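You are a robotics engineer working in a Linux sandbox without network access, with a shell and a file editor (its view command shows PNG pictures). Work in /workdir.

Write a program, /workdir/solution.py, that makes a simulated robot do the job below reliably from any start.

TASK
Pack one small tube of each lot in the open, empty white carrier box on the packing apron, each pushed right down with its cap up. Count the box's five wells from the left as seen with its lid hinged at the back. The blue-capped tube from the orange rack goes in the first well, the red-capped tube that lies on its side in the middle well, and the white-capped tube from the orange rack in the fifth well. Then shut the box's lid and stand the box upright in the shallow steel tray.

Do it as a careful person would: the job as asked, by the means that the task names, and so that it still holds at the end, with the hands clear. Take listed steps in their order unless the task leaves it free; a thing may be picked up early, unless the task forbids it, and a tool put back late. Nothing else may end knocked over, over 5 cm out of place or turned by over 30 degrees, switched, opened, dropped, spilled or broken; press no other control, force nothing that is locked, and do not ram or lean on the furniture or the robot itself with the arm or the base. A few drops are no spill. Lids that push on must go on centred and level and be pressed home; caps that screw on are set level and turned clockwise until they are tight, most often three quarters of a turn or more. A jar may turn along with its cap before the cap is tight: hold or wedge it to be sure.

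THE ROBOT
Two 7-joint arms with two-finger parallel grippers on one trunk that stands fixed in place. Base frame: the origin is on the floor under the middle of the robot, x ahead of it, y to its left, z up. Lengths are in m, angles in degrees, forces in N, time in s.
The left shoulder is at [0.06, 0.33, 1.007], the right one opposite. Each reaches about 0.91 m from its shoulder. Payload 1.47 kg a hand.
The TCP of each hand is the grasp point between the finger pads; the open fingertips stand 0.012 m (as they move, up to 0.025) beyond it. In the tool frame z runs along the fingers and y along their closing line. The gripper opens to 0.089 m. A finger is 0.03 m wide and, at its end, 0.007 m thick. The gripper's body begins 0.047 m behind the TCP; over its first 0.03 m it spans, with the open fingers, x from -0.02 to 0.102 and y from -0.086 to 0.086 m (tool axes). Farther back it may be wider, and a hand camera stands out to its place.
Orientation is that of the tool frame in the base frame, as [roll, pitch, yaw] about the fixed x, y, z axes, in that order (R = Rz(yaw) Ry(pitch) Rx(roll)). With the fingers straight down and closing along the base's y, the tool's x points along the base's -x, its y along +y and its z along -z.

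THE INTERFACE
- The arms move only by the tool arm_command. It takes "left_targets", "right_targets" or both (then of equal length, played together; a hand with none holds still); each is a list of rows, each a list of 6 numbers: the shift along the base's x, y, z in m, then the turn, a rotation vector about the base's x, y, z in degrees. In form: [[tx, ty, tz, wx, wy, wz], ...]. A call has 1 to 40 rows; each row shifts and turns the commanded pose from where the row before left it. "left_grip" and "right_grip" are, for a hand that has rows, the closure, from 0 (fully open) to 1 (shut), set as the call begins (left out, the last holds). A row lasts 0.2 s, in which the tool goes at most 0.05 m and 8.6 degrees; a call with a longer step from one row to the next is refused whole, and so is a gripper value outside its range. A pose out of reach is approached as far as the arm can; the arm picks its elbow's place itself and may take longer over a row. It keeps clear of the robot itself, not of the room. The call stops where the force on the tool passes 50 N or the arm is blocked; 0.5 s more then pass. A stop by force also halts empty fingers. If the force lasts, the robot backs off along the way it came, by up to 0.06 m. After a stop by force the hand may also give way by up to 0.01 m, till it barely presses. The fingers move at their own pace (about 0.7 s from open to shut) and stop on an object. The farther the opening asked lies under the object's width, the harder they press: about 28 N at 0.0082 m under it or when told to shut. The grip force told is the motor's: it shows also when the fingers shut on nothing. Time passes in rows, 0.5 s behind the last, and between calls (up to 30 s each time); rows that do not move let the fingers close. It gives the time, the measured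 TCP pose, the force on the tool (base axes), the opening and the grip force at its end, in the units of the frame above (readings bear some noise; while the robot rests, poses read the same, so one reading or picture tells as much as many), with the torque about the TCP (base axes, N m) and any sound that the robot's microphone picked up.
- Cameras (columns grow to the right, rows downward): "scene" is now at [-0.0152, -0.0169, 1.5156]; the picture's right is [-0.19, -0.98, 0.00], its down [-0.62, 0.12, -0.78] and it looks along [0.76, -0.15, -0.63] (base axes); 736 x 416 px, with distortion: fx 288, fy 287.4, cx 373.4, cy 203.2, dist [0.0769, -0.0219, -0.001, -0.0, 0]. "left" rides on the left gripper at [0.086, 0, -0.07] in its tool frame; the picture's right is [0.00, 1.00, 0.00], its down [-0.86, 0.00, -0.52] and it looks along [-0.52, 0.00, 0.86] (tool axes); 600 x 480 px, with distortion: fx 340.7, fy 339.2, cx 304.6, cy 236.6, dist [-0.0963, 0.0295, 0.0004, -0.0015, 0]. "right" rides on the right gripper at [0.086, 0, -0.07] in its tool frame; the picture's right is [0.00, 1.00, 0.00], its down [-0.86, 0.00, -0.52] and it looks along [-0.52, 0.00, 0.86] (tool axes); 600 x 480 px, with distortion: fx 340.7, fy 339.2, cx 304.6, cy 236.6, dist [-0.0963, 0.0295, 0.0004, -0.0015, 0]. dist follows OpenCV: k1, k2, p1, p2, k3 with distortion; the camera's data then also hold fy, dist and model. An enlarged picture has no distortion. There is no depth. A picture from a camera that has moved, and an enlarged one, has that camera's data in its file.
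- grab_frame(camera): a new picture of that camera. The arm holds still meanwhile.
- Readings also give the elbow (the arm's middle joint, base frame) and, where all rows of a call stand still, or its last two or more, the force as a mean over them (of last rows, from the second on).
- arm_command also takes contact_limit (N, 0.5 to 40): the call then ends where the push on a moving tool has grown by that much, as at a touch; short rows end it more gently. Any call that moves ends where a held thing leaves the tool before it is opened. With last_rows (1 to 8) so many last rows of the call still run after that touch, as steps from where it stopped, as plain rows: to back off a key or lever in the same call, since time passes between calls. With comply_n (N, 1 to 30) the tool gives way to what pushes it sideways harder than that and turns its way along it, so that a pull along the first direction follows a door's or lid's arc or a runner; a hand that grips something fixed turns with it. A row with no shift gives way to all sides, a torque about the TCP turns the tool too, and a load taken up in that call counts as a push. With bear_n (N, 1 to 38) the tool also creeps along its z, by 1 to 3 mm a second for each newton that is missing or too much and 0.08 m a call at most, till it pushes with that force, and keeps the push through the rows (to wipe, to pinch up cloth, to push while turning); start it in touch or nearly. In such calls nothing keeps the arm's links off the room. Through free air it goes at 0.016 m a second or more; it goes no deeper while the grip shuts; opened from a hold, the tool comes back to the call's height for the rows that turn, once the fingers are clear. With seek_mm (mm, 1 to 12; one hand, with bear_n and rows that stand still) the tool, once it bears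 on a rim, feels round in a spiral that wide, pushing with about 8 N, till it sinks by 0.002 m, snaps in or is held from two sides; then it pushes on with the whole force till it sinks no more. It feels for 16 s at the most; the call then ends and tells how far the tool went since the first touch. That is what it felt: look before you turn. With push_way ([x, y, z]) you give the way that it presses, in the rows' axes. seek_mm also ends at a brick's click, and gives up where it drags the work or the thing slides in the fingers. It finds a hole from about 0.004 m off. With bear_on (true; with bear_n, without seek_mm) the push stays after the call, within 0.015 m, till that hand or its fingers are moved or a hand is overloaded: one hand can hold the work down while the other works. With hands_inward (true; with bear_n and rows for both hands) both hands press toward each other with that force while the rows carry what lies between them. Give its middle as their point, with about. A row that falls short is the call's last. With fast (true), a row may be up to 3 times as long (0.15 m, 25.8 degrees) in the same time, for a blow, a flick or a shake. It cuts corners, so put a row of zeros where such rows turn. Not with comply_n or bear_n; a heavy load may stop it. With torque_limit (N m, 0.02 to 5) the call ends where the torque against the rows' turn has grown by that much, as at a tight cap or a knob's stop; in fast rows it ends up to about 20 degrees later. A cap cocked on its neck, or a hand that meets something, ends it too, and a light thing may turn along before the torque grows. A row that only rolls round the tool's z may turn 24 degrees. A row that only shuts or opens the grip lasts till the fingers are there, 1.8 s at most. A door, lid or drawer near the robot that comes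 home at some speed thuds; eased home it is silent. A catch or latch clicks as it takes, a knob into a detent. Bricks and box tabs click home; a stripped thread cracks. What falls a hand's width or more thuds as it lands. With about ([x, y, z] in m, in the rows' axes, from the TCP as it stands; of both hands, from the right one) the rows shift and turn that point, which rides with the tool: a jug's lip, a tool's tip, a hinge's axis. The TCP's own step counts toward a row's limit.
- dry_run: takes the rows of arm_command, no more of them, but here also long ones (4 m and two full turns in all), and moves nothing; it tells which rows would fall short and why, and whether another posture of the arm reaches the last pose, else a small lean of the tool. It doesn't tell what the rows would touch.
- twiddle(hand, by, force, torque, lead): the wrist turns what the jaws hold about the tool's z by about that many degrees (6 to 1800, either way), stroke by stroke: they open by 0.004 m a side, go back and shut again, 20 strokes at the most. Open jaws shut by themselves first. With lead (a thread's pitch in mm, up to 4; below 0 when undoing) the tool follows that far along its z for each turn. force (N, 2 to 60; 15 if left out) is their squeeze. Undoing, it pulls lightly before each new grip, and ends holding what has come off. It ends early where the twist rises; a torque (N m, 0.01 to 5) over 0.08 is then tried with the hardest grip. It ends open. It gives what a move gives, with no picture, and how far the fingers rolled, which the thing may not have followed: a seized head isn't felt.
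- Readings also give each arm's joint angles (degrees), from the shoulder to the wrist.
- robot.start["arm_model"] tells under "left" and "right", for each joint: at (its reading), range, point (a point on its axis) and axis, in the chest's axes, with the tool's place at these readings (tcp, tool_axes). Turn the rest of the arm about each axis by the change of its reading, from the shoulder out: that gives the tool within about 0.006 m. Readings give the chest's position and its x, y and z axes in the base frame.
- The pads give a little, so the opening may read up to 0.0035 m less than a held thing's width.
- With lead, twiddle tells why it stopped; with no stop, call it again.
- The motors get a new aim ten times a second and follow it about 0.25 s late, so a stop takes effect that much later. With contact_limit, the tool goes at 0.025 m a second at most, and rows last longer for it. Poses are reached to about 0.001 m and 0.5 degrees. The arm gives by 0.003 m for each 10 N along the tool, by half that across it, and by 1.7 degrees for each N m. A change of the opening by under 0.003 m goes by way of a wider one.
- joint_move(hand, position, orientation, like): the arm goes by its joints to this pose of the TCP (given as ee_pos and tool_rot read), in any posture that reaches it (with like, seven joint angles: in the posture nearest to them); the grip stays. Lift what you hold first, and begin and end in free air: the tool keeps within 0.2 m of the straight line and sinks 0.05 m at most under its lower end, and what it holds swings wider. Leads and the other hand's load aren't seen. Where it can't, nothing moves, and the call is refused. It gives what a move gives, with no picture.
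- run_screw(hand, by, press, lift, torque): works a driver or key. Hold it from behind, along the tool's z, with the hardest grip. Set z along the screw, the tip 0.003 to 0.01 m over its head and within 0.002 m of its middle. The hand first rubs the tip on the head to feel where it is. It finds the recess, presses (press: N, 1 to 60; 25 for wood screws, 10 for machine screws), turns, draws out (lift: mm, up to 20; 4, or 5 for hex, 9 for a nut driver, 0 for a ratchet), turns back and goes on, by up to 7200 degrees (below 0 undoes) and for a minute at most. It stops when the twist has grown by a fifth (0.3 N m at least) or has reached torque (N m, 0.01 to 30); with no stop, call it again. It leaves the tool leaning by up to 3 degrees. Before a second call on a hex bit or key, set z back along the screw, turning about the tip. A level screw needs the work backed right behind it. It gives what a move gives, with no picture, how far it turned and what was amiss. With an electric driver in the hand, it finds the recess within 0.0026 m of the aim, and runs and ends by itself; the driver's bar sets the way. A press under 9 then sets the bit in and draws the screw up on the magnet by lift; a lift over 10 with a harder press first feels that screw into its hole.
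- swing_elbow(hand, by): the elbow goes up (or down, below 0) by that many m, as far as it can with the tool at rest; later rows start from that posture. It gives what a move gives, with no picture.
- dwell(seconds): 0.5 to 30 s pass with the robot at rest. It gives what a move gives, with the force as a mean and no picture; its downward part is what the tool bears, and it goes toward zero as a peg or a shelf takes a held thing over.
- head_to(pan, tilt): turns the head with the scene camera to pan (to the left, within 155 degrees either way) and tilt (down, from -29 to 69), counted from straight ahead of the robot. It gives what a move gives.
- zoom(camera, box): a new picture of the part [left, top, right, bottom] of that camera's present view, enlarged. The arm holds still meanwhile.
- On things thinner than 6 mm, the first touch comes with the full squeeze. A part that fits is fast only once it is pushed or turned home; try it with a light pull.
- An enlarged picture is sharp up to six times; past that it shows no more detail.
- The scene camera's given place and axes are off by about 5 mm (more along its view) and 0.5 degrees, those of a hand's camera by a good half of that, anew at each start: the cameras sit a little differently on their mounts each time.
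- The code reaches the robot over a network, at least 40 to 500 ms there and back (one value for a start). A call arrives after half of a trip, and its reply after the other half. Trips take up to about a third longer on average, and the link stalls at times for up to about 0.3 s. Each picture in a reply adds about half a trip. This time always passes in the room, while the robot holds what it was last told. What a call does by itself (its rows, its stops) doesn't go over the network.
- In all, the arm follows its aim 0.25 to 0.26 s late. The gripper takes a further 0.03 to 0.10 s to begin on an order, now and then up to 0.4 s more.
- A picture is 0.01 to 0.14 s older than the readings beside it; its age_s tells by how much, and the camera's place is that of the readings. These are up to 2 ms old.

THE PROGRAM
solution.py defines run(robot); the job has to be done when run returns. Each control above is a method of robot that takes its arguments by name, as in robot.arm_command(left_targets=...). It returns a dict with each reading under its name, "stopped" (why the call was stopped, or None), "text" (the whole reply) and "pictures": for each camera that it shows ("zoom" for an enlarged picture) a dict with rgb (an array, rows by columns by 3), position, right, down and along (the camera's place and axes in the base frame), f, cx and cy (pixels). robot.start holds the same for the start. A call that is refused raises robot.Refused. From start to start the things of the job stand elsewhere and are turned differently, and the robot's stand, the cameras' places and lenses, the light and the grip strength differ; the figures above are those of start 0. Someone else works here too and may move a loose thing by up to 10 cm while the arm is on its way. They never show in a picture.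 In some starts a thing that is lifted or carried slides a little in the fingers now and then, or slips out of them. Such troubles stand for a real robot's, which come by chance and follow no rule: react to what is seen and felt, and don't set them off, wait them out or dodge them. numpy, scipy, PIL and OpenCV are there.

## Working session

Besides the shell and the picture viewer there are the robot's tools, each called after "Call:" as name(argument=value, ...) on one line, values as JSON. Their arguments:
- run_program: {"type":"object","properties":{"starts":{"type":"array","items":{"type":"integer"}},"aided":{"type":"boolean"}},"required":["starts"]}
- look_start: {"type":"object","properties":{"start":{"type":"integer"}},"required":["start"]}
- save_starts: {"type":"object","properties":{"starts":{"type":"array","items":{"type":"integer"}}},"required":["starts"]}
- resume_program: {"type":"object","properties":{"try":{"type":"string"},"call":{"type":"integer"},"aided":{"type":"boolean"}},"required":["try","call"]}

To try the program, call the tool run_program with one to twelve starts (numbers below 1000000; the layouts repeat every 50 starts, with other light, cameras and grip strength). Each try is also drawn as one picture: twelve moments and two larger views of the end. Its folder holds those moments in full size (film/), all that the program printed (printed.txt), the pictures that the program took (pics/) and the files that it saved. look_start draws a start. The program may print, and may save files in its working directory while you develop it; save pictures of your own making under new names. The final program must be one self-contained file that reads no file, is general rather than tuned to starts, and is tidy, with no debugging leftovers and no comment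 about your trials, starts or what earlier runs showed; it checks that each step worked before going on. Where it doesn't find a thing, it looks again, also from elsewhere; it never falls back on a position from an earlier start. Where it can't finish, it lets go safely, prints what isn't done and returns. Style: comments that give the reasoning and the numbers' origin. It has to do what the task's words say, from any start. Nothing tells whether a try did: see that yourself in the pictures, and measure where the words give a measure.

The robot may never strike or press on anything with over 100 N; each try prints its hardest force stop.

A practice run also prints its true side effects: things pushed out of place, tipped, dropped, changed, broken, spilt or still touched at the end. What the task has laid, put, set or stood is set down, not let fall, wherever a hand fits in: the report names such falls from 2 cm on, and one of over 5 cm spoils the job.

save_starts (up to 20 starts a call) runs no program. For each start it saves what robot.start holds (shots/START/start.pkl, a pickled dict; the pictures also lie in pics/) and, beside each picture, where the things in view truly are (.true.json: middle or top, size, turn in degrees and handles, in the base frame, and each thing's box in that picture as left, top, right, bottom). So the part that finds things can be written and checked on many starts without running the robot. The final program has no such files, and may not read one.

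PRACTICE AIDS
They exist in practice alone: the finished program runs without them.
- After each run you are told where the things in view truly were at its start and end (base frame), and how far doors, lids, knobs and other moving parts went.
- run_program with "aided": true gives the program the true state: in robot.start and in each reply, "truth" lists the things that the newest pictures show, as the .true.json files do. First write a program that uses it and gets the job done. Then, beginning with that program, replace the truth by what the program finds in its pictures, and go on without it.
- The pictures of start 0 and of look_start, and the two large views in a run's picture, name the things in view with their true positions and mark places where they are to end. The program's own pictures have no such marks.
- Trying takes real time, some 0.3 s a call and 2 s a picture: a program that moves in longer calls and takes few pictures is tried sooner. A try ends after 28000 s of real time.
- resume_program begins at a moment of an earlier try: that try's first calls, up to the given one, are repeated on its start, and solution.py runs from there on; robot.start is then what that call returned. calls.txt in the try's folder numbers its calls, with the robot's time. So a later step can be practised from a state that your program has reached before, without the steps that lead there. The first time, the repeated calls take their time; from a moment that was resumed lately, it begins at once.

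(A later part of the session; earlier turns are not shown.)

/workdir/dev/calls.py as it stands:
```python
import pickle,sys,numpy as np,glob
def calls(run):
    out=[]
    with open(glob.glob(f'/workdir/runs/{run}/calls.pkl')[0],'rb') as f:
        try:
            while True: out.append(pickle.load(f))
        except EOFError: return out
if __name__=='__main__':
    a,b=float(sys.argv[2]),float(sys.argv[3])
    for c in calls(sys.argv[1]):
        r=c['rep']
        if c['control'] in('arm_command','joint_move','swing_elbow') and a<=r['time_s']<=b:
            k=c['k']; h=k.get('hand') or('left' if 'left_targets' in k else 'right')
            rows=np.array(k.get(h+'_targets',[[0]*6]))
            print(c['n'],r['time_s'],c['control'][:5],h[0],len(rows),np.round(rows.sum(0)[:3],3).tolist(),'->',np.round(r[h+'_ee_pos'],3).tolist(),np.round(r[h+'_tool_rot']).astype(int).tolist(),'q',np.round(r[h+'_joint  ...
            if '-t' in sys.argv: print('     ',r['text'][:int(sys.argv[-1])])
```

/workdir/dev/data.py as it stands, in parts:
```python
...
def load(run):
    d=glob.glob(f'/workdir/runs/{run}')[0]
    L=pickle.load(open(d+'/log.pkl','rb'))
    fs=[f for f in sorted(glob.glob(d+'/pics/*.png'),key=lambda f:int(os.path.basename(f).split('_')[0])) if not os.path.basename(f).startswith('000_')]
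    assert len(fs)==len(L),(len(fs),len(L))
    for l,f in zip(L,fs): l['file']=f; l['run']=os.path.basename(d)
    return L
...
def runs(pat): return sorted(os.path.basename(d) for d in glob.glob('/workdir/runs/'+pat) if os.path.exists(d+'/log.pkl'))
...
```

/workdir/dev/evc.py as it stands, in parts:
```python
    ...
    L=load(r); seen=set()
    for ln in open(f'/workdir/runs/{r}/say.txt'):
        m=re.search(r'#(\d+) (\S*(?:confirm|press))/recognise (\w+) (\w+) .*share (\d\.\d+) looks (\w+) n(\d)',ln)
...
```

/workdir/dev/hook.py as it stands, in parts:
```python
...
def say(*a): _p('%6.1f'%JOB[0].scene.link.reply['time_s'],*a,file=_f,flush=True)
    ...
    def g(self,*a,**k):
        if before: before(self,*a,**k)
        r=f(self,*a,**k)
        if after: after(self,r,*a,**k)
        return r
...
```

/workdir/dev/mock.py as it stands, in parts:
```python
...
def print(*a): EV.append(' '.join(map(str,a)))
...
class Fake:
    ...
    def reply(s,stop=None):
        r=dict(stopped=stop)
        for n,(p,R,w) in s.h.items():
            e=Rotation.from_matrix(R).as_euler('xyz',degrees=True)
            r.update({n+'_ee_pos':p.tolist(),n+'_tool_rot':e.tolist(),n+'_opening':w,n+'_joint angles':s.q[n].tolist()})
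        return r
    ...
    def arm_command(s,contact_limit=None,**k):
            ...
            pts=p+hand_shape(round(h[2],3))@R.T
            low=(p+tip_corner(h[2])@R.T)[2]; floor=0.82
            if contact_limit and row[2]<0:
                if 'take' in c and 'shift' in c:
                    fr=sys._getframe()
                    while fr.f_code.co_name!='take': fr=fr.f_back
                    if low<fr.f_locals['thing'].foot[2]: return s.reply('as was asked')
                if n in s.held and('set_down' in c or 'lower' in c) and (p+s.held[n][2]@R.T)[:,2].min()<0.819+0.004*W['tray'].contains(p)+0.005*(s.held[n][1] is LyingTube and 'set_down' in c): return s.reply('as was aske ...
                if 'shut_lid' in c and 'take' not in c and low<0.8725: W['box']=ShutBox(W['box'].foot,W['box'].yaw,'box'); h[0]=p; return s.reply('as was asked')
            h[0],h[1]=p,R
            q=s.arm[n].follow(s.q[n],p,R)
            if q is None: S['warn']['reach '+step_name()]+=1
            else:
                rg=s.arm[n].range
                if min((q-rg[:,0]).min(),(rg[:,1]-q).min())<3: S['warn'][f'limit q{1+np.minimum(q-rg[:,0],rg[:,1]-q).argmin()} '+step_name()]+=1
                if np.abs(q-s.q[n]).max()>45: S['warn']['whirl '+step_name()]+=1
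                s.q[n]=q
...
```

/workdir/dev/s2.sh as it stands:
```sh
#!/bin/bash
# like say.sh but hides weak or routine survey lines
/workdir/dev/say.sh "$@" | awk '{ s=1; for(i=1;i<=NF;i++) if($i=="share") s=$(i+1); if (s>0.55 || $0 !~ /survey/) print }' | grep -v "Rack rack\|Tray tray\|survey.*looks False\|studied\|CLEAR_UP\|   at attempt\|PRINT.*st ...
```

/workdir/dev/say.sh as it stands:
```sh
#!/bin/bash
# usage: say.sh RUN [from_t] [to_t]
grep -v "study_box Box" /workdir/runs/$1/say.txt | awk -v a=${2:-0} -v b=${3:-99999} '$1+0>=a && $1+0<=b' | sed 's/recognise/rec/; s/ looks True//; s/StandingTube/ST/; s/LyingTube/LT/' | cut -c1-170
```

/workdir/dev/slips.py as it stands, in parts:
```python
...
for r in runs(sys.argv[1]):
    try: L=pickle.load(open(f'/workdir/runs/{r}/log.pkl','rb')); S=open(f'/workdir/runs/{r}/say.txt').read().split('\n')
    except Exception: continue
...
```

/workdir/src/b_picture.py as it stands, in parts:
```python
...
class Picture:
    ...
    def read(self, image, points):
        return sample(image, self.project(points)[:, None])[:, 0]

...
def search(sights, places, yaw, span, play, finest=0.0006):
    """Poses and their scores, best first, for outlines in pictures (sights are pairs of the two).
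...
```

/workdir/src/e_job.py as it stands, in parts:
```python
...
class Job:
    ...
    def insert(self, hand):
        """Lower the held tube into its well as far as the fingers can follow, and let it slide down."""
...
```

Call:
run_program(starts=[101,103,106,108,109,111], aided=true)

```text
start 101: the program ran to its end; ended at 1935 s after 1158 calls; force stops 0; side effects: none; picture: runs/030_start101/film.png
truly, at the start (base frame, m): small tube middle [0.757, -0.186, 0.846], turned -90.0 degrees; first well of the carrier box in dial pocket 4 top [0.645, 0.097, 0.822], turned -1.0 degrees; racked small tube middle [0.757, -0.108, 0.846], turned -90.0 degrees; last well of the carrier box in dial pocket 4 top [0.705, 0.096, 0.822], turned -1.0 degrees; red-capped old-lot tube middle [0.653, 0.003, 0.826], turned 0.0 degrees; middle well of the carrier box in dial pocket 4 top [0.675, 0.097, 0.822], turned -1.0 degrees; box lid middle [0.675, 0.114, 0.883], turned to 120.0 degrees (shut 0.0, open 115.0); carrier box middle [0.675, 0.097, 0.845], turned -1.0 degrees; steel tray middle [0.577, -0.357, 0.828], turned -107.0 degrees; tube rack middle [0.77, -0.16, 0.831], turned -90.0 degrees
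truly, at the end (base frame, m): first well of the carrier box in dial pocket 4 top [0.586, -0.329, 0.826], turned -107.0 degrees; last well of the carrier box in dial pocket 4 top [0.569, -0.386, 0.826], turned -107.0 degrees; middle well of the carrier box in dial pocket 4 top [0.577, -0.357, 0.826], turned -107.0 degrees; box lid middle [0.575, -0.357, 0.875], turned to 0.2 degrees (shut 0.0, open 115.0); carrier box middle [0.577, -0.357, 0.849], turned -107.0 degrees; steel tray middle [0.577, -0.357, 0.828], turned -107.0 degrees; print button middle [0.763, -0.565, 0.9], slid to -0.0 (shut 0.0, open 0.004); index button middle [0.796, 0.463, 0.895], slid to -0.0 (shut 0.0, open 0.004); check button middle [0.796, 0.398, 0.895], slid to -0.0 (shut 0.0, open 0.004); reset button middle [0.796, 0.527, 0.895], slid to -0.0 (shut 0.0, open 0.004); emergency stop button middle [0.8, 0.591, 0.916], slid to 0.0 (shut 0.0, open 0.007); label printer middle [0.801, -0.535, 0.857], turned -90.0 degrees; printer lid middle [0.841, -0.535, 0.902], turned to -0.0 degrees (shut 0.0, open 105.0); feeder switch middle [0.886, 0.463, 0.901], turned to 0.0 degrees (shut 0.0, open 90.0); hood light switch middle [0.886, 0.527, 0.901], turned to 90.0 degrees (shut 0.0, open 90.0); gauge needle middle [0.889, 0.397, 0.895], turned to 162.0 degrees (shut 0.0, open 270.0)
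truly, parts that move: box lid turns from 0 (shut) to 115 (open) degrees: 120 at the start, -0 to 120.5 on the way, 0.2 at the end; top drawer slides from 0 (shut) to 340 (open) mm: 0 at the start, 0 to 0 on the way, 0 at the end; check scale tare button slides from 0 (shut) to 2 (open) mm: -0 at the start, -0 to -0 on the way, -0 at the end; check button slides from 0 (shut) to 4 (open) mm: -0 at the start, -0 to -0 on the way, -0 at the end; print button slides from 0 (shut) to 4 (open) mm: -0 at the start, -0 to -0 on the way, -0 at the end; printer lid turns from 0 (shut) to 105 (open) degrees: -0 at the start, -0 to -0 on the way, -0 at the end; box lid turns from 0 (shut) to 115 (open) degrees: 120 at the start, 120 to 120 on the way, 120 at the end; box lid turns from 0 (shut) to 115 (open) degrees: -0 at the start, -0 to -0 on the way, -0 at the end
657 Trouble: the blue tube is not seen in its well
784 Trouble: the blue tube has turned out of reach
1935 Done

start 103: the program ran to its end; ended at 485 s after 242 calls; force stops 0; side effects: none; picture: runs/030_start103/film.png
truly, at the start (base frame, m): small tube middle [0.807, -0.136, 0.846], turned -90.0 degrees; first well of the carrier box in dial pocket 4 top [0.696, 0.186, 0.822], turned 7.0 degrees; racked small tube middle [0.807, -0.058, 0.846], turned -90.0 degrees; last well of the carrier box in dial pocket 4 top [0.756, 0.194, 0.822], turned 7.0 degrees; red-capped old-lot tube middle [0.703, 0.053, 0.826], turned 0.0 degrees; middle well of the carrier box in dial pocket 4 top [0.726, 0.19, 0.822], turned 7.0 degrees; box lid middle [0.724, 0.207, 0.883], turned to 120.0 degrees (shut 0.0, open 115.0); carrier box middle [0.726, 0.19, 0.845], turned 7.0 degrees; steel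 tray middle [0.624, -0.178, 0.828], turned 51.0 degrees
truly, at the end (base frame, m): small tube middle [0.76, -0.109, 0.826], turned -134.0 degrees; first well of the carrier box in dial pocket 4 top [0.681, -0.009, 0.822], turned -90.0 degrees; racked small tube middle [0.807, -0.058, 0.846], turned -90.0 degrees; last well of the carrier box in dial pocket 4 top [0.681, -0.069, 0.822], turned -90.0 degrees; red-capped old-lot tube middle [0.703, 0.053, 0.826], turned 0.0 degrees; middle well of the carrier box in dial pocket 4 top [0.681, -0.039, 0.822], turned -90.0 degrees; box lid middle [0.698, -0.039, 0.883], turned to 120.0 degrees (shut 0.0, open 115.0); carrier box middle [0.681, -0.039, 0.845], turned -90.0 degrees; steel tray middle [0.624, -0.178, 0.828], turned 51.0 degrees; check button middle [0.846, 0.448, 0.895], slid to -0.0 (shut 0.0, open 0.004); index button middle [0.846, 0.513, 0.895], slid to -0.0 (shut 0.0, open 0.004); reset button middle [0.846, 0.577, 0.895], slid to -0.0 (shut 0.0, open 0.004); label printer middle [0.851, -0.485, 0.857], turned -90.0 degrees; emergency stop button middle [0.85, 0.641, 0.916], slid to 0.0 (shut 0.0, open 0.007); printer lid middle [0.891, -0.485, 0.902], turned to -0.0 degrees (shut 0.0, open 105.0); label printer cord middle [0.845, -0.623, 0.831]
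truly, parts that move: box lid turns from 0 (shut) to 115 (open) degrees: 120 at the start, 119.9 to 120 on the way, 120 at the end; print button slides from 0 (shut) to 4 (open) mm: -0 at the start, -0 to -0 on the way, -0 at the end; printer lid turns from 0 (shut) to 105 (open) degrees: -0 at the start, -0 to -0 on the way, -0 at the end; box lid turns from 0 (shut) to 115 (open) degrees: 120 at the start, 120 to 120 on the way, 120 at the end; check button slides from 0 (shut) to 4 (open) mm: -0 at the start, -0 to -0 on the way, -0 at the end; top drawer slides from 0 (shut) to 340 (open) mm: 0 at the start, 0 to 0 on the way, 0 at the end; box lid turns from 0 (shut) to 115 (open) degrees: -0 at the start, -0 to -0 on the way, -0 at the end; box lid turns from 0 (shut) to 115 (open) degrees: 120 at the start, 120 to 120 on the way, 120 at the end
282 Trouble: the blue tube cannot be grasped where it is
398 Trouble: the blue tube cannot be grasped where it is
484 Trouble: the blue tube cannot be grasped where it is
484 Not done

start 106: the program ran to its end; ended at 1930 s after 1084 calls; force stops 0; side effects: none; picture: runs/030_start106/film.png
truly, at the start (base frame, m): small tube middle [0.757, -0.186, 0.846], turned -90.0 degrees; first well of the carrier box in dial pocket 4 top [0.661, 0.084, 0.822], turned -170.0 degrees; racked small tube middle [0.757, -0.108, 0.846], turned -90.0 degrees; last well of the carrier box in dial pocket 4 top [0.601, 0.074, 0.822], turned -170.0 degrees; red-capped old-lot tube middle [0.653, 0.003, 0.826], turned 0.0 degrees; middle well of the carrier box in dial pocket 4 top [0.631, 0.079, 0.822], turned -170.0 degrees; box lid middle [0.634, 0.062, 0.883], turned to 120.0 degrees (shut 0.0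, open 115.0); carrier box middle [0.631, 0.079, 0.845], turned -170.0 degrees; steel tray middle [0.589, -0.33, 0.828], turned 162.0 degrees
truly, at the end (base frame, m): first well of the carrier box in dial pocket 4 top [0.617, -0.338, 0.826], turned 162.0 degrees; last well of the carrier box in dial pocket 4 top [0.56, -0.32, 0.826], turned 162.0 degrees; middle well of the carrier box in dial pocket 4 top [0.589, -0.329, 0.826], turned 162.0 degrees; box lid middle [0.589, -0.327, 0.875], turned to 0.0 degrees (shut 0.0, open 115.0); carrier box middle [0.589, -0.329, 0.849], turned 162.0 degrees; steel tray middle [0.589, -0.33, 0.828], turned 162.0 degrees; print button middle [0.763, -0.565, 0.9], slid to -0.0 (shut 0.0, open 0.004); index button middle [0.795, 0.463, 0.895], slid to -0.0 (shut 0.0, open 0.004); check button middle [0.795, 0.399, 0.895], slid to -0.0 (shut 0.0, open 0.004); reset button middle [0.795, 0.527, 0.895], slid to -0.0 (shut 0.0, open 0.004); emergency stop button middle [0.8, 0.591, 0.916], slid to 0.0 (shut 0.0, open 0.007); label printer middle [0.801, -0.535, 0.857], turned -90.0 degrees; printer lid middle [0.841, -0.535, 0.902], turned to -0.0 degrees (shut 0.0, open 105.0); feeder switch middle [0.886, 0.463, 0.901], turned to 0.0 degrees (shut 0.0, open 90.0); hood light switch middle [0.886, 0.527, 0.901], turned to 90.0 degrees (shut 0.0, open 90.0); label printer cord middle [0.796, -0.672, 0.831]
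truly, parts that move: box lid turns from 0 (shut) to 115 (open) degrees: 120 at the start, -0 to 122.3 on the way, 0 at the end; check button slides from 0 (shut) to 4 (open) mm: -0 at the start, -0 to -0 on the way, -0 at the end; top drawer slides from 0 (shut) to 340 (open) mm: 0 at the start, 0 to 0 on the way, 0 at the end; check scale tare button slides from 0 (shut) to 2 (open) mm: -0 at the start, -0 to -0 on the way, -0 at the end; print button slides from 0 (shut) to 4 (open) mm: -0 at the start, -0 to -0 on the way, -0 at the end; printer lid turns from 0 (shut) to 105 (open) degrees: -0 at the start, -0 to -0 on the way, -0 at the end; box lid turns from 0 (shut) to 115 (open) degrees: 120 at the start, 120 to 120 on the way, 120 at the end; box lid turns from 0 (shut) to 115 (open) degrees: -0 at the start, -0 to -0 on the way, -0 at the end
278 Trouble: the blue tube is not seen where it should be
374 Trouble: the right hand lost what it held
1280 Trouble: the right hand lost what it held
1930 Done

start 108: the program ran to its end; ended at 2057 s after 945 calls; force stops 0; side effects: none; picture: runs/030_start108/film.png
truly, at the start (base frame, m): small tube middle [0.757, -0.236, 0.846], turned -90.0 degrees; first well of the carrier box in dial pocket 4 top [0.697, 0.037, 0.822], turned 170.0 degrees; racked small tube middle [0.757, -0.158, 0.846], turned -90.0 degrees; last well of the carrier box in dial pocket 4 top [0.637, 0.047, 0.822], turned 170.0 degrees; red-capped old-lot tube middle [0.653, -0.047, 0.826], turned 0.0 degrees; box lid middle [0.664, 0.025, 0.883], turned to 120.0 degrees (shut 0.0, open 115.0); carrier box middle [0.667, 0.042, 0.845], turned 170.0 degrees; steel tray middle [0.538, -0.33, 0.828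], turned 30.0 degrees
truly, at the end (base frame, m): first well of the carrier box in dial pocket 4 top [0.561, -0.316, 0.826], turned -150.0 degrees; last well of the carrier box in dial pocket 4 top [0.509, -0.346, 0.826], turned -150.0 degrees; middle well of the carrier box in dial pocket 4 top [0.535, -0.331, 0.826], turned -150.0 degrees; box lid middle [0.534, -0.329, 0.875], turned to 0.1 degrees (shut 0.0, open 115.0); carrier box middle [0.535, -0.331, 0.849], turned -150.0 degrees; steel tray middle [0.538, -0.33, 0.828], turned 30.0 degrees; reset button middle [0.796, 0.477, 0.895], slid to -0.0 (shut 0.0, open 0.004); index button middle [0.796, 0.413, 0.895], slid to -0.0 (shut 0.0, open 0.004); emergency stop button middle [0.8, 0.541, 0.916], slid to 0.0 (shut 0.0, open 0.007); print button middle [0.763, -0.615, 0.9], slid to -0.0 (shut 0.0, open 0.004); check button middle [0.796, 0.348, 0.895], slid to -0.0 (shut 0.0, open 0.004); label printer middle [0.801, -0.585, 0.857], turned -90.0 degrees; printer lid middle [0.841, -0.585, 0.902], turned to -0.0 degrees (shut 0.0, open 105.0); hood light switch middle [0.886, 0.477, 0.901], turned to 90.0 degrees (shut 0.0, open 90.0); feeder switch middle [0.886, 0.413, 0.901], turned to 0.0 degrees (shut 0.0, open 90.0); main switch middle [0.886, 0.541, 0.9], turned to 90.0 degrees (shut 0.0, open 90.0)
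truly, parts that move: box lid turns from 0 (shut) to 115 (open) degrees: 120 at the start, -0 to 120.3 on the way, 0.1 at the end; check button slides from 0 (shut) to 4 (open) mm: -0 at the start, -0 to -0 on the way, -0 at the end; index button slides from 0 (shut) to 4 (open) mm: -0 at the start, -0 to -0 on the way, -0 at the end; print button slides from 0 (shut) to 4 (open) mm: -0 at the start, -0 to -0 on the way, -0 at the end; printer lid turns from 0 (shut) to 105 (open) degrees: -0 at the start, -0 to -0 on the way, -0 at the end; check scale tare button slides from 0 (shut) to 2 (open) mm: -0 at the start, -0 to -0 on the way, -0 at the end; box lid turns from 0 (shut) to 115 (open) degrees: 120 at the start, 120 to 120 on the way, 120 at the end; top drawer slides from 0 (shut) to 340 (open) mm: 0 at the start, 0 to 0 on the way, 0 at the end
1089 Trouble: the left fingers stopped at 0.0000 m, not 0.011 m
2057 Done

start 109: the program ran to its end; ended at 1927 s after 1052 calls; force stops 0; side effects: none; picture: runs/030_start109/film.png
truly, at the start (base frame, m): small tube middle [0.757, -0.186, 0.846], turned -90.0 degrees; first well of the carrier box in dial pocket 4 top [0.657, 0.141, 0.822], turned -64.0 degrees; racked small tube middle [0.757, -0.108, 0.846], turned -90.0 degrees; last well of the carrier box in dial pocket 4 top [0.683, 0.087, 0.822], turned -64.0 degrees; red-capped old-lot tube middle [0.653, 0.003, 0.826], turned 0.0 degrees; middle well of the carrier box in dial pocket 4 top [0.67, 0.114, 0.822], turned -64.0 degrees; box lid middle [0.685, 0.121, 0.883], turned to 120.0 degrees (shut 0.0, open 115.0); carrier box middle [0.67, 0.114, 0.845], turned -64.0 degrees; steel tray middle [0.547, -0.297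, 0.828], turned 93.0 degrees; print button middle [0.763, -0.565, 0.9], slid to -0.0 (shut 0.0, open 0.004); reject bin middle [0.715, -0.86, 0.855], turned -94.0 degrees; label printer cord middle [0.795, -0.673, 0.831]; shipping carton left flap middle [0.712, -0.969, 0.904], turned to 7.0 degrees (shut -90.0, open 60.0); label printer middle [0.801, -0.535, 0.857], turned -90.0 degrees; label printer plug middle [0.852, -0.728, 0.872], turned -90.0 degrees; printer lid middle [0.841, -0.535, 0.902], turned to -0.0 degrees (shut 0.0, open 105.0)
truly, at the end (base frame, m): first well of the carrier box in dial pocket 4 top [0.545, -0.267, 0.826], turned -86.0 degrees; last well of the carrier box in dial pocket 4 top [0.549, -0.327, 0.826], turned -86.0 degrees; middle well of the carrier box in dial pocket 4 top [0.547, -0.297, 0.826], turned -86.0 degrees; box lid middle [0.545, -0.297, 0.875], turned to 0.1 degrees (shut 0.0, open 115.0); carrier box middle [0.547, -0.297, 0.849], turned -86.0 degrees; steel tray middle [0.547, -0.297, 0.828], turned 93.0 degrees; print button middle [0.763, -0.565, 0.9], slid to -0.0 (shut 0.0, open 0.004); index button middle [0.796, 0.463, 0.895], slid to -0.0 (shut 0.0, open 0.004); check button middle [0.796, 0.398, 0.895], slid to -0.0 (shut 0.0, open 0.004); reset button middle [0.796, 0.527, 0.895], slid to -0.0 (shut 0.0, open 0.004); emergency stop button middle [0.8, 0.591, 0.916], slid to 0.0 (shut 0.0, open 0.007); label printer middle [0.801, -0.535, 0.857], turned -90.0 degrees; printer lid middle [0.841, -0.535, 0.902], turned to -0.0 degrees (shut 0.0, open 105.0); feeder switch middle [0.886, 0.463, 0.901], turned to 0.0 degrees (shut 0.0, open 90.0); hood light switch middle [0.886, 0.527, 0.901], turned to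 90.0 degrees (shut 0.0, open 90.0); label printer cord middle [0.795, -0.673, 0.831]
truly, parts that move: box lid turns from 0 (shut) to 115 (open) degrees: 120 at the start, -0 to 120.7 on the way, 0.1 at the end; print button slides from 0 (shut) to 4 (open) mm: -0 at the start, -0 to -0 on the way, -0 at the end; shipping carton left flap turns from -90 (shut) to 60 (open) degrees: 7 at the start, 7 to 7 on the way, 7 at the end; printer lid turns from 0 (shut) to 105 (open) degrees: -0 at the start, -0 to -0 on the way, -0 at the end; check button slides from 0 (shut) to 4 (open) mm: -0 at the start, -0 to -0 on the way, -0 at the end; top drawer slides from 0 (shut) to 340 (open) mm: 0 at the start, 0 to 0 on the way, 0 at the end; check scale tare button slides from 0 (shut) to 2 (open) mm: -0 at the start, -0 to -0 on the way, -0 at the end; box lid turns from 0 (shut) to 115 (open) degrees: 120 at the start, 120 to 120 on the way, 120 at the end
309 Trouble: the blue tube is not seen where it should be
735 Trouble: the right fingers stopped at 0.0000 m, not 0.011 m
1253 Trouble: the left hand lost what it held
1927 Done

start 111: the program ran to its end; ended at 1457 s after 907 calls; force stops 0; side effects: none; picture: runs/030_start111/film.png
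truly, at the start (base frame, m): small tube middle [0.757, -0.236, 0.846], turned -90.0 degrees; first well of the carrier box in dial pocket 4 top [0.629, 0.026, 0.822], turned 43.0 degrees; racked small tube middle [0.757, -0.158, 0.846], turned -90.0 degrees; last well of the carrier box in dial pocket 4 top [0.673, 0.066, 0.822], turned 43.0 degrees; red-capped old-lot tube middle [0.653, -0.047, 0.826], turned 0.0 degrees; middle well of the carrier box in dial pocket 4 top [0.651, 0.046, 0.822], turned 43.0 degrees; box lid middle [0.639, 0.058, 0.883], turned to 120.0 degrees (shut 0.0, open 115.0); carrier box middle [0.651, 0.046, 0.845], turned 43.0 degrees; steel tray middle [0.502, -0.067, 0.828], turned 89.0 degrees
truly, at the end (base frame, m): first well of the carrier box in dial pocket 4 top [0.501, -0.033, 0.826], turned -91.0 degrees; last well of the carrier box in dial pocket 4 top [0.5, -0.093, 0.826], turned -91.0 degrees; middle well of the carrier box in dial pocket 4 top [0.501, -0.063, 0.826], turned -91.0 degrees; box lid middle [0.498, -0.063, 0.875], turned to 0.1 degrees (shut 0.0, open 115.0); carrier box middle [0.501, -0.063, 0.849], turned -91.0 degrees; steel tray middle [0.502, -0.067, 0.828], turned 89.0 degrees; reset button middle [0.796, 0.477, 0.895], slid to -0.0 (shut 0.0, open 0.004); index button middle [0.796, 0.413, 0.895], slid to -0.0 (shut 0.0, open 0.004); emergency stop button middle [0.8, 0.541, 0.916], slid to 0.0 (shut 0.0, open 0.007); print button middle [0.763, -0.615, 0.9], slid to -0.0 (shut 0.0, open 0.004); check button middle [0.796, 0.348, 0.895], slid to -0.0 (shut 0.0, open 0.004); label printer middle [0.801, -0.585, 0.857], turned -90.0 degrees; printer lid middle [0.841, -0.585, 0.902], turned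 to -0.0 degrees (shut 0.0, open 105.0); hood light switch middle [0.886, 0.477, 0.901], turned to 90.0 degrees (shut 0.0, open 90.0); feeder switch middle [0.886, 0.413, 0.901], turned to 0.0 degrees (shut 0.0, open 90.0); main switch middle [0.886, 0.541, 0.9], turned to 90.0 degrees (shut 0.0, open 90.0)
truly, parts that move: box lid turns from 0 (shut) to 115 (open) degrees: 120 at the start, -0 to 150 on the way, 0.1 at the end; check button slides from 0 (shut) to 4 (open) mm: -0 at the start, -0 to -0 on the way, -0 at the end; index button slides from 0 (shut) to 4 (open) mm: -0 at the start, -0 to -0 on the way, -0 at the end; print button slides from 0 (shut) to 4 (open) mm: -0 at the start, -0 to -0 on the way, -0 at the end; printer lid turns from 0 (shut) to 105 (open) degrees: -0 at the start, -0 to -0 on the way, -0 at the end; check scale tare button slides from 0 (shut) to 2 (open) mm: -0 at the start, -0 to -0 on the way, -0 at the end; box lid turns from 0 (shut) to 115 (open) degrees: 120 at the start, 120 to 120 on the way, 120 at the end; top drawer slides from 0 (shut) to 340 (open) mm: 0 at the start, 0 to 0 on the way, 0 at the end
1145 Trouble: the right hand lost what it held
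1457 Done
```

```bash
cd /workdir; python3 - <<'E'
s=open('/workdir/dev/mock.py').read()
s=s.replace("                if 'shut_lid' in c and 'take' not in c and low<0.8725","                if 'press' in c and low<0.8685: return s.reply('as was asked')\n                if 'shut_lid' in c and 'take' not in c and low<0.8725")
open('/workdir/dev/mock.py','w').write(s)
E
cat > dev/land.py <<'E'
import sys,re; sys.path.insert(0,'/workdir/dev')
from data import *
TN={'blue':'small tube','red':'red-capped old-lot tube','white':'racked small tube'}
for r in runs(sys.argv[1]):
    L=pickle.load(open(f'/workdir/runs/{r}/log.pkl','rb')); out=[]
    for ln in open(f'/workdir/runs/{r}/say.txt'):
        m=re.search(r'DROPPED (blue|red|white) (.*)',ln)
        if m:
            t=float(ln.split()[0]); later=[l for l in L if l['rep']['time_s']>t+5]; T=later[min(2,len(later)-1)]['T'][TN[m[1]]]; p=eval(m[2])[1]
            out.append(f"{t:.0f} {m[1][0]} h{1000*(p[2]-.82):.0f} tilt{T['tilt']} z{1000*(T['centre'][2]-.82):.0f} went{1000*np.hypot(*np.subtract(T['centre'][:2],p[:2])):.0f}")
    print(r,' | '.join(out))
E
python3 dev/land.py '030*'; grep DROPPED runs/030_start103/say.txt; dev/s2.sh 030_start103 150 290 | grep "survey"; echo; dev/s2.sh 030_start106 215 280 | tail -6; echo; dev/s2.sh 030_start109 240 310 | tail -6;echo; dev/s2.sh 030_start108 1075 1110 | tail -7; echo; dev/s2.sh 030_start109 720 755 | tail -8
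```

```text
030_start101 188 b h13 tilt88 z6 went57 | 390 b h16 tilt88 z6 went29 | 572 b h60 tilt88 z6 went19 | 1047 r h17 tilt88 z6 went28 | 1174 r h15 tilt88 z6 went29 | 1369 w h31 tilt0 z23 went1 | 1488 w h6 tilt0 z23 went0 | 1607 w h0 tilt0 z23 went1
030_start103 194 b h32 tilt88 z6 went29
030_start106 164 b h41 tilt88 z6 went22 | 483 b h16 tilt88 z6 went28 | 652 b h15 tilt88 z6 went27 | 931 r h17 tilt88 z6 went28 | 1070 r h13 tilt88 z6 went22 | 1404 w h15 tilt88 z6 went31 | 1530 w h16 tilt88 z6 went27 | 1651 w h5 tilt88 z6 went23
030_start108 190 b h13 tilt88 z6 went21 | 367 b h51 tilt88 z6 went34 | 569 b h13 tilt88 z6 went22 | 961 r h15 tilt88 z6 went26 | 1328 w h11 tilt88 z6 went24 | 1532 w h13 tilt88 z6 went25 | 1726 w h5 tilt88 z6 went23
030_start109 164 b h31 tilt88 z6 went20 | 418 b h15 tilt88 z6 went30 | 595 b h17 tilt88 z6 went23 | 994 r h11 tilt88 z6 went25 | 1130 r h15 tilt88 z6 went29 | 1455 w h31 tilt0 z26 went1 | 1542 w h23 tilt0 z26 went1 | 1635 w h10 tilt88 z6 went18
030_start111 163 b h11 tilt0 z23 went2 | 399 r h17 tilt88 z6 went19 | 513 r h18 tilt88 z6 went22 | 685 w h12 tilt0 z23 went0 | 877 w h13 tilt88 z6 went21 | 1007 w h17 tilt88 z6 went23
 194.5 DROPPED blue [[0.772, -0.135, 0.899], [0.772, -0.135, 0.852]]
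 210.0    #34 survey/rec Box box [0.68, -0.038, 0.82] -90 share 1.00 n1 err [-1.06  1.06] 0.3 tilt 0 z 0.845
 210.0    #39 survey/rec LT blue [0.759, -0.108, 0.82] -49 share 0.96 n1 err [-1.24  1.26] 85.1 tilt 88 z 0.826
 210.0    #39 survey/rec LT blue [0.759, -0.107, 0.82] -46 share 0.71 n1 err [-0.56  1.9 ] 88.0 tilt 88 z 0.826
 210.0    #40 survey/rec LT red [0.702, 0.054, 0.82] -97 share 0.87 n1 err [-1.09  0.76] -96.6 tilt 88 z 0.826
 210.0    #42 survey/rec ST white [0.805, -0.057, 0.823] 0 share 0.80 n1 err [-1.64  0.96] 90.0 tilt 0 z 0.846

 269.0    #42 stage/move/confirm/rec Box box [0.633, 0.1, 0.82] -90 share 0.95 n1 err [-1.11 -0.48] -0.0 tilt 0 z 0.845
 269.0    #42 stage/move/confirm/rec Box box [0.633, 0.1, 0.82] -90 share 0.95 n1 err [-1.11 -0.49] -0.0 tilt 0 z 0.845
 273.2 PICK blue
 277.6    #43 pick/confirm/rec LT blue [0.596, -0.152, 0.82] 85 share 0.00 looks False n1 err [ 30.69 -91.77] -84.5 tilt 88 z 0.826
 277.6    #43 pick/confirm/rec LT blue [0.59, -0.152, 0.82] 85 share 0.00 looks False n1 err [ 25.19 -92.27] -85.4 tilt 88 z 0.826
 277.6 PRINT Trouble: the blue tube is not seen where it should be

 300.9    took right blue opening 0.0473 yaw 3 lean 65 twist -8
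 304.0    SET_DOWN right [0.645, -0.23, 0.842] yaw 0 lean 65 twist -10 [62.4, 51.7, -54.8, 137.2, -1.9, -51.3, 45.8]
 305.3    touch right go z 0.8511 [0.0, 0.1, 0.7]
 309.3    #49 pick/lay_ready/move/confirm/rec LT blue [0.666, -0.232, 0.82] 85 share 0.09 looks False n1 err [-14.51  -4.42] 77.3 tilt 88 z 0.826
 309.3    #49 pick/lay_ready/move/confirm/rec LT blue [0.655, -0.23, 0.82] 90 share 0.00 looks False n1 err [-26.06  -2.  ] 82.0 tilt 88 z 0.826
 309.3 PRINT Trouble: the blue tube is not seen where it should be

1086.4    touch left shift z 0.8449 [-0.1, 0.6, 0.2]
1088.9 PRINT Trouble: the left fingers stopped at 0.0000 m, not 0.011 m
1107.5    #145 survey/rec Box box [0.632, 0.09, 0.82] -90 share 1.00 n1 err [ 0.93 -0.2 ] 0.1 tilt 0 z 0.845
1107.5    #145 survey/rec Box box [0.631, 0.09, 0.82] 90 share 0.90 n1 err [-0.39 -0.2 ] 179.8 tilt 0 z 0.845
1107.5    #146 survey/rec LT red [0.552, 0.03, 0.82] 149 share 0.81 n1 err [ 1.06 -1.33] 90.7 tilt 88 z 0.826
1107.5    #148 survey/rec ST white [0.756, -0.157, 0.823] 0 share 1.00 n1 err [-1.23  0.13] 91.0 tilt 0 z 0.846
1107.5    #148 survey/rec ST white [0.756, -0.157, 0.823] 0 share 1.00 n1 err [-1.24  0.13] 91.0 tilt 0 z 0.846

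 722.1    #118 pick/lay_ready/move/confirm/rec LT blue [0.599, -0.02, 0.82] -92 share 0.92 n1 err [-0.66  0.03] 87.4 tilt 88 z 0.826
 732.6    touch right shift z 0.8451 [0.0, -0.4, 0.1]
 734.6 PRINT Trouble: the right fingers stopped at 0.0000 m, not 0.011 m
 749.7    #123 survey/rec Box box [0.637, 0.099, 0.82] -90 share 1.00 n1 err [-0.22  0.01] -0.4 tilt 0 z 0.845
 749.7    #129 survey/rec LT blue [0.605, 0.09, 0.82] -51 share 0.89 n1 err [ 0.04 -0.49] 89.8 tilt 88 z 0.826
 749.7    #130 survey/rec LT red [0.652, 0.002, 0.82] -97 share 0.89 n1 err [-0.73 -0.55] -96.9 tilt 88 z 0.826
 749.7    #130 survey/rec LT red [0.652, 0.002, 0.82] -97 share 0.87 n1 err [-0.73 -0.56] -96.9 tilt 88 z 0.826
 749.7    #132 survey/rec ST white [0.756, -0.108, 0.823] 0 share 0.98 n1 err [-1.39  0.3 ] 90.0 tilt 0 z 0.846
```

```bash
cd /workdir; python3 - <<'E'
import sys,numpy as np
sys.path.insert(0,'dev'); from calls import calls
C=calls('030_start111'); last=None; t=0
for c in C:
    t=c['rep'].get('time_s',t); x=c['T'].get('box lid'); a=x and x.get('now')
    if a is not None and(last is None or abs(a-last)>1): print(c['n'],t,a); last=a
for c in calls('030_start109'):
    if 720<c['rep'].get('time_s',0)<735: print(c['n'],c['rep']['time_s'],c['control'],c['rep']['right_contact_force'],c['rep']['right_opening'], c['T']['small tube']['centre'])
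E
dev/s2.sh 030_start108 1065 1085 | tail -3;  dev/s2.sh 030_start111 1135 1330 | awk '!s[$2]++ || $2 !~ /#/' | head -40
```

```text
1 0.8 120.0
56 85.9 150.0
823 1340.4 70.6
824 1342.3 20.5
825 1343.7 3.2
826 1344.9 -0.0
366 721.0 arm_command [1.1, -0.4, 0.7] 0.0317 [0.6, -0.02, 0.826]
367 722.1 dwell [-0.3, -0.3, 0.0] 0.0317 [0.6, -0.02, 0.826]
369 727.2 arm_command [0.2, -0.6, -0.7] 0.0317 [0.605, 0.09, 0.826]
370 728.1 arm_command [-0.7, -0.2, 0.7] 0.0317 [0.605, 0.09, 0.826]
371 729.0 arm_command [-0.6, 0.3, 0.4] 0.0317 [0.605, 0.09, 0.826]
372 730.4 arm_command [-0.1, -0.3, 0.2] 0.0317 [0.605, 0.09, 0.826]
373 732.6 arm_command [0.0, -0.4, 0.1] 0.0317 [0.605, 0.09, 0.826]
374 733.4 arm_command [0.0, -0.4, 0.3] 0.0317 [0.605, 0.09, 0.826]
375 734.6 arm_command [0.0, -0.5, 0.7] 0.0 [0.605, 0.09, 0.826]
1068.1 MOVE red
1075.0    #140 pick/lay_ready/move/confirm/rec LT red [0.625, -0.04, 0.82] 128 share 0.93 n1 err [ 0.   -0.46] -98.2 tilt 88 z 0.826
1075.0    #140 pick/lay_ready/move/confirm/rec LT red [0.624, -0.039, 0.82] 128 share 0.58 n1 err [-0.93  0.72] -98.1 tilt 88 z 0.826
1138.4    touch right shift z 0.8457 [0.7, 0.3, 0.2]
1140.3    took right white opening 0.0127 yaw 90 lean 60 twist 67
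1140.3 INSERT right
1144.6 STOP stopped in row 12 (right hand): the held thing left the tool; the commanded pose is now the measured one
1144.6 PRINT Trouble: the right hand lost what it held
1159.8    #257 survey/rec Box box [0.636, 0.042, 0.82] 90 share 0.95 n1 err [-1.49  1.2 ] -179.7 tilt 0 z 0.845
1159.8    #263 survey/rec LT white [0.608, -0.066, 0.82] 116 share 0.94 n1 err [-1.13  1.48] -91.2 tilt 88 z 0.826
1227.2 PICK white
1227.2 LAY_READY white
1227.2 MOVE white
1233.7    #272 pick/lay_ready/move/confirm/rec LT white [0.609, -0.067, 0.82] 116 share 0.79 n1 err [0.07 0.03] -90.6 tilt 88 z 0.826
1242.4    touch left shift z 0.8447 [0.7, -0.4, 0.0]
1244.3    took left white opening 0.0106 yaw 296 lean 0 twist -28
1247.5    SET_DOWN left [0.617, -0.058, 0.845] yaw 270 lean 0 twist -55 [19.8, 52.5, 27.1, 61.5, -22.5, 70.7, -45.1]
1249.5    touch left go z 0.8466 [-0.1, 0.5, -0.3]
1253.0    #273 pick/lay_ready/move/confirm/rec LT white [0.619, -0.061, 0.82] 90 share 0.89 n1 err [-0.27 -0.5 ] -90.5 tilt 88 z 0.826
1262.0    #274 pick/confirm/rec LT white [0.619, -0.061, 0.82] 90 share 0.92 n1 err [ 0.09 -0.97] -90.6 tilt 88 z 0.826
1265.0    #275 pick/confirm/rec LT white [0.619, -0.061, 0.82] 90 share 0.81 n1 err [ 0.36 -0.88] -90.6 tilt 88 z 0.826
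1271.2    touch right shift z 0.8453 [-0.4, -0.4, 0.3]
1273.1    took right white opening 0.0128 yaw 90 lean 60 twist 67
1273.1 INSERT right
1286.1    #277 insert/confirm/rec Box box [0.637, 0.041, 0.82] -90 share 0.99 n2 err [ 0.17 -0.08] 0.0 tilt 0 z 0.845
1289.4 bottom [ 8.29 -0.13 56.74] change [ 0.25 -0.51  0.13]
1304.3 PRESS left white
1307.3    #280 press/confirm/rec Box box [0.637, 0.041, 0.82] -90 share 1.00 n1 err [ 0.5  -0.45] 0.2 tilt 0 z 0.845
1307.3    #281 press/rec ST white [0.637, 0.011, 0.822] 0 share 0.93 n1 err [-0.32  0.27] 63.0 tilt 0 z 0.845
1314.4    touch left shift z 0.8973 [-0.7, 0.4, 0.3]
1320.4 SHUT_LID
1325.1    #282 shut_lid/confirm/rec Box box [0.637, 0.041, 0.82] -90 share 1.00 n1 err [ 0.39 -0.39] 0.1 tilt 0 z 0.845
```

```bash
cd /workdir; dev/s2.sh 030_start111 40 135 | awk '!s[$2]++ || $2 !~ /#/' | head -20; python3 dev/calls.py 030_start111 66 92 | cut -c1-150; python3 - <<'E'
import sys,numpy as np
sys.path.insert(0,'dev'); from calls import calls
for c in calls('030_start111')[46:60]:
    T=c['T']; print(c['n'],c['rep'].get('time_s'),T['carrier box']['centre'],T['carrier box']['yaw'],T['carrier box']['tilt'],T['box lid']['now'])
import glob,re
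print([ (f[5:-12],) for f in glob.glob('runs/xx')])
for f in sorted(glob.glob('runs/0[23]*/calls.pkl')):
    if f[5:8]<'024': continue
    m=max(c['T']['box lid']['now'] for c in calls(f.split('/')[1]) if 'box lid' in c['T'] and c['T']['box lid']['centre'][2]>0.85)
    if m>121: print(f[5:-10],m,end='; ')
E
```

```text
  49.5 MOVE box
  76.2    #26 stage/move/confirm/rec Box box [0.651, 0.046, 0.82] 43 share 1.00 n1 err [ 0.44 -0.46] -0.3 tilt 0 z 0.845
  84.7    took left box opening 0.0790 yaw -47 lean 0 twist -21
  91.1    SET_DOWN left [0.632, 0.04, 0.867] yaw -180 lean 0 twist -153 [19.5, 38.8, 10.5, 77.9, -7.5, 63.7, -149.2]
  92.9    touch left go z 0.8673 [0.1, -0.2, 0.8]
  96.7    #27 stage/move/confirm/rec Box box [0.637, 0.04, 0.82] -90 share 1.00 n1 err [0.18 0.38] -0.0 tilt 0 z 0.845
48 75.2 arm_c l 14 [0.033, 0.041, 0.033] -> [0.653, 0.042, 0.967] [-180, 0, -47] q [33, 41, -12, 59, 8, 80, -25] el [0.26, 0.21, 1.19] 
51 80.3 arm_c l 7 [0.001, 0.0, -0.075] -> [0.654, 0.044, 0.891] [180, 0, -47] q [35, 43, -14, 68, 10, 70, -27] el [0.26, 0.2, 1.19] 
52 81.1 arm_c l 1 [0.0, -0.001, 0.001] -> [0.655, 0.043, 0.893] [180, 0, -47] q [35, 44, -14, 68, 10, 70, -27] el [0.26, 0.21, 1.18] 
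53 81.8 arm_c l 1 [-0.001, -0.0, -0.0] -> [0.654, 0.043, 0.893] [180, 0, -47] q [35, 43, -14, 68, 10, 70, -27] el [0.26, 0.21, 1.19] 
54 83.6 arm_c l 6 [0.0, -0.0, -0.025] -> [0.654, 0.043, 0.867] [180, 0, -47] q [35, 44, -14, 71, 10, 66, -27] el [0.27, 0.2, 1.18] 
55 84.7 arm_c l 1 [0.0, 0.0, 0.0] -> [0.654, 0.043, 0.867] [-180, 0, -47] q [35, 44, -14, 71, 10, 66, -27] el [0.27, 0.2, 1.18] 
56 85.9 arm_c l 1 [0.0, 0.0, 0.007] -> [0.653, 0.043, 0.874] [180, 0, -47] q [35, 44, -14, 70, 10, 67, -27] el [0.26, 0.2, 1.18] 
57 91.1 arm_c l 23 [-0.021, -0.003, 0.0] -> [0.632, 0.039, 0.875] [-180, 0, 180] q [20, 39, 10, 78, -8, 64, -149] el [0.27, 0.25, 1.2] 
47 None [0.651, 0.046, 0.845] 43.0 0 120.0
48 75.2 [0.651, 0.046, 0.845] 43.0 0 120.0
49 76.2 [0.651, 0.046, 0.845] 43.0 0 120.0
50 None [0.651, 0.046, 0.845] 43.0 0 120.0
51 80.3 [0.651, 0.046, 0.845] 43.0 0 120.0
52 81.1 [0.651, 0.046, 0.845] 43.0 0 120.0
53 81.8 [0.651, 0.046, 0.845] 43.0 0 120.0
54 83.6 [0.651, 0.046, 0.845] 43.0 0 120.0
55 84.7 [0.651, 0.046, 0.846] 43.0 0 120.0
56 85.9 [0.65, 0.046, 0.852] 43.0 0 150.0
57 91.1 [0.636, 0.039, 0.854] -90.0 0 150.0
58 92.9 [0.637, 0.04, 0.846] -90.0 0 150.0
59 93.9 [0.637, 0.04, 0.845] -90.0 0 150.0
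60 95.6 [0.637, 0.04, 0.845] -90.0 0 150.0
[]
024_start0 121.5; 024_start10 121.5; 024_start13 122.3; 024_start9 121.7; 025_start2 121.2; 026_start59 122.1; 029_start100 122.3; 029_start65 121.9; 029_start68 125.5; 029_start69 121.4; 030_start106 122.3; 030_start111 150.0; 
```

```bash
cd /workdir; cat > dev/lidpush.py <<'E'
import sys,numpy as np,glob,re,collections
sys.path.insert(0,'/workdir/dev'); from calls import calls
D=collections.defaultdict(list)
for f in sorted(glob.glob(f'/workdir/runs/{sys.argv[1]}/calls.pkl')):
    r=f.split('/')[-2]; C=[c for c in calls(r) if 'time_s' in c['rep'] and 'box lid' in c['T']]
    for ln in open(f'/workdir/runs/{r}/say.txt'):
        m=re.match(r' *(\S+) +took (\w+) box opening 0.07\d+ yaw (\S+) lean (\S+)',ln)
        if m:
            t=float(m[1]); a=[c for c in C if c['rep']['time_s']<t-4][-1]; g=[c for c in C if c['rep']['time_s']<=t][-1]; b=[c for c in C if c['rep']['time_s']<t+16][-1]
            B=a['T']['carrier box']; y=np.radians(B['yaw']); off=np.subtract(g['rep'][m[2]+'_ee_pos'][:2],B['centre'][:2])@[-np.sin(y),np.cos(y)]
            turn=round(((float(m[3])-B['yaw']+180)%360-180)/90)*90; B2=b['T']['carrier box']
            D[turn,int(m[4])].append((round(b['T']['box lid']['now']-a['T']['box lid']['now'],1),round(1000*off,1),B2['tilt']))
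for k,v in sorted(D.items()): print(k,len(v),'pushed',sum(abs(x[0])>0.3 for x in v),sorted(v)[-5:],'mean off %.1f'%np.mean([x[1] for x in v]))
E
python3 dev/lidpush.py '0[23][0-9]_*' 2>&1 | cut -c1-220
```

```text
(-180, 12) 1 pushed 0 [(0.3, np.float64(35.5), 0)] mean off 35.5
(-90, 0) 5 pushed 1 [(0.0, np.float64(-4.4), 0), (0.0, np.float64(-3.7), 0), (0.1, np.float64(-4.8), 0), (0.1, np.float64(-4.5), 0), (30.0, np.float64(-4.2), 0)] mean off -4.3
(-90, 12) 5 pushed 1 [(-0.1, np.float64(-1.3), 1), (-0.1, np.float64(-0.8), 0), (0.0, np.float64(-0.4), 0), (0.1, np.float64(-1.6), 0), (0.4, np.float64(-0.3), 0)] mean off -0.9
(90, -12) 9 pushed 0 [(0.0, np.float64(-1.2), 0), (0.0, np.float64(-0.9), 0), (0.1, np.float64(-0.8), 0), (0.2, np.float64(-1.7), 0), (0.3, np.float64(-1.7), 0)] mean off -1.5
(90, 0) 53 pushed 8 [(0.7, np.float64(-4.0), 0), (0.8, np.float64(-3.2), 0), (1.0, np.float64(43.1), 0), (1.8, np.float64(-4.4), 0), (5.1, np.float64(-4.3), 0)] mean off -3.5
(90, 12) 48 pushed 4 [(0.3, np.float64(-7.0), 0), (0.4, np.float64(-5.5), 0), (0.5, np.float64(81.1), 0), (0.8, np.float64(-8.0), 0), (1.0, np.float64(-8.0), 0)] mean off -1.3
(90, 25) 23 pushed 4 [(0.1, np.float64(-7.3), 0), (0.5, np.float64(-9.5), 0), (0.7, np.float64(-8.4), 0), (0.9, np.float64(-9.7), 0), (1.1, np.float64(-8.2), 0)] mean off -9.3
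```

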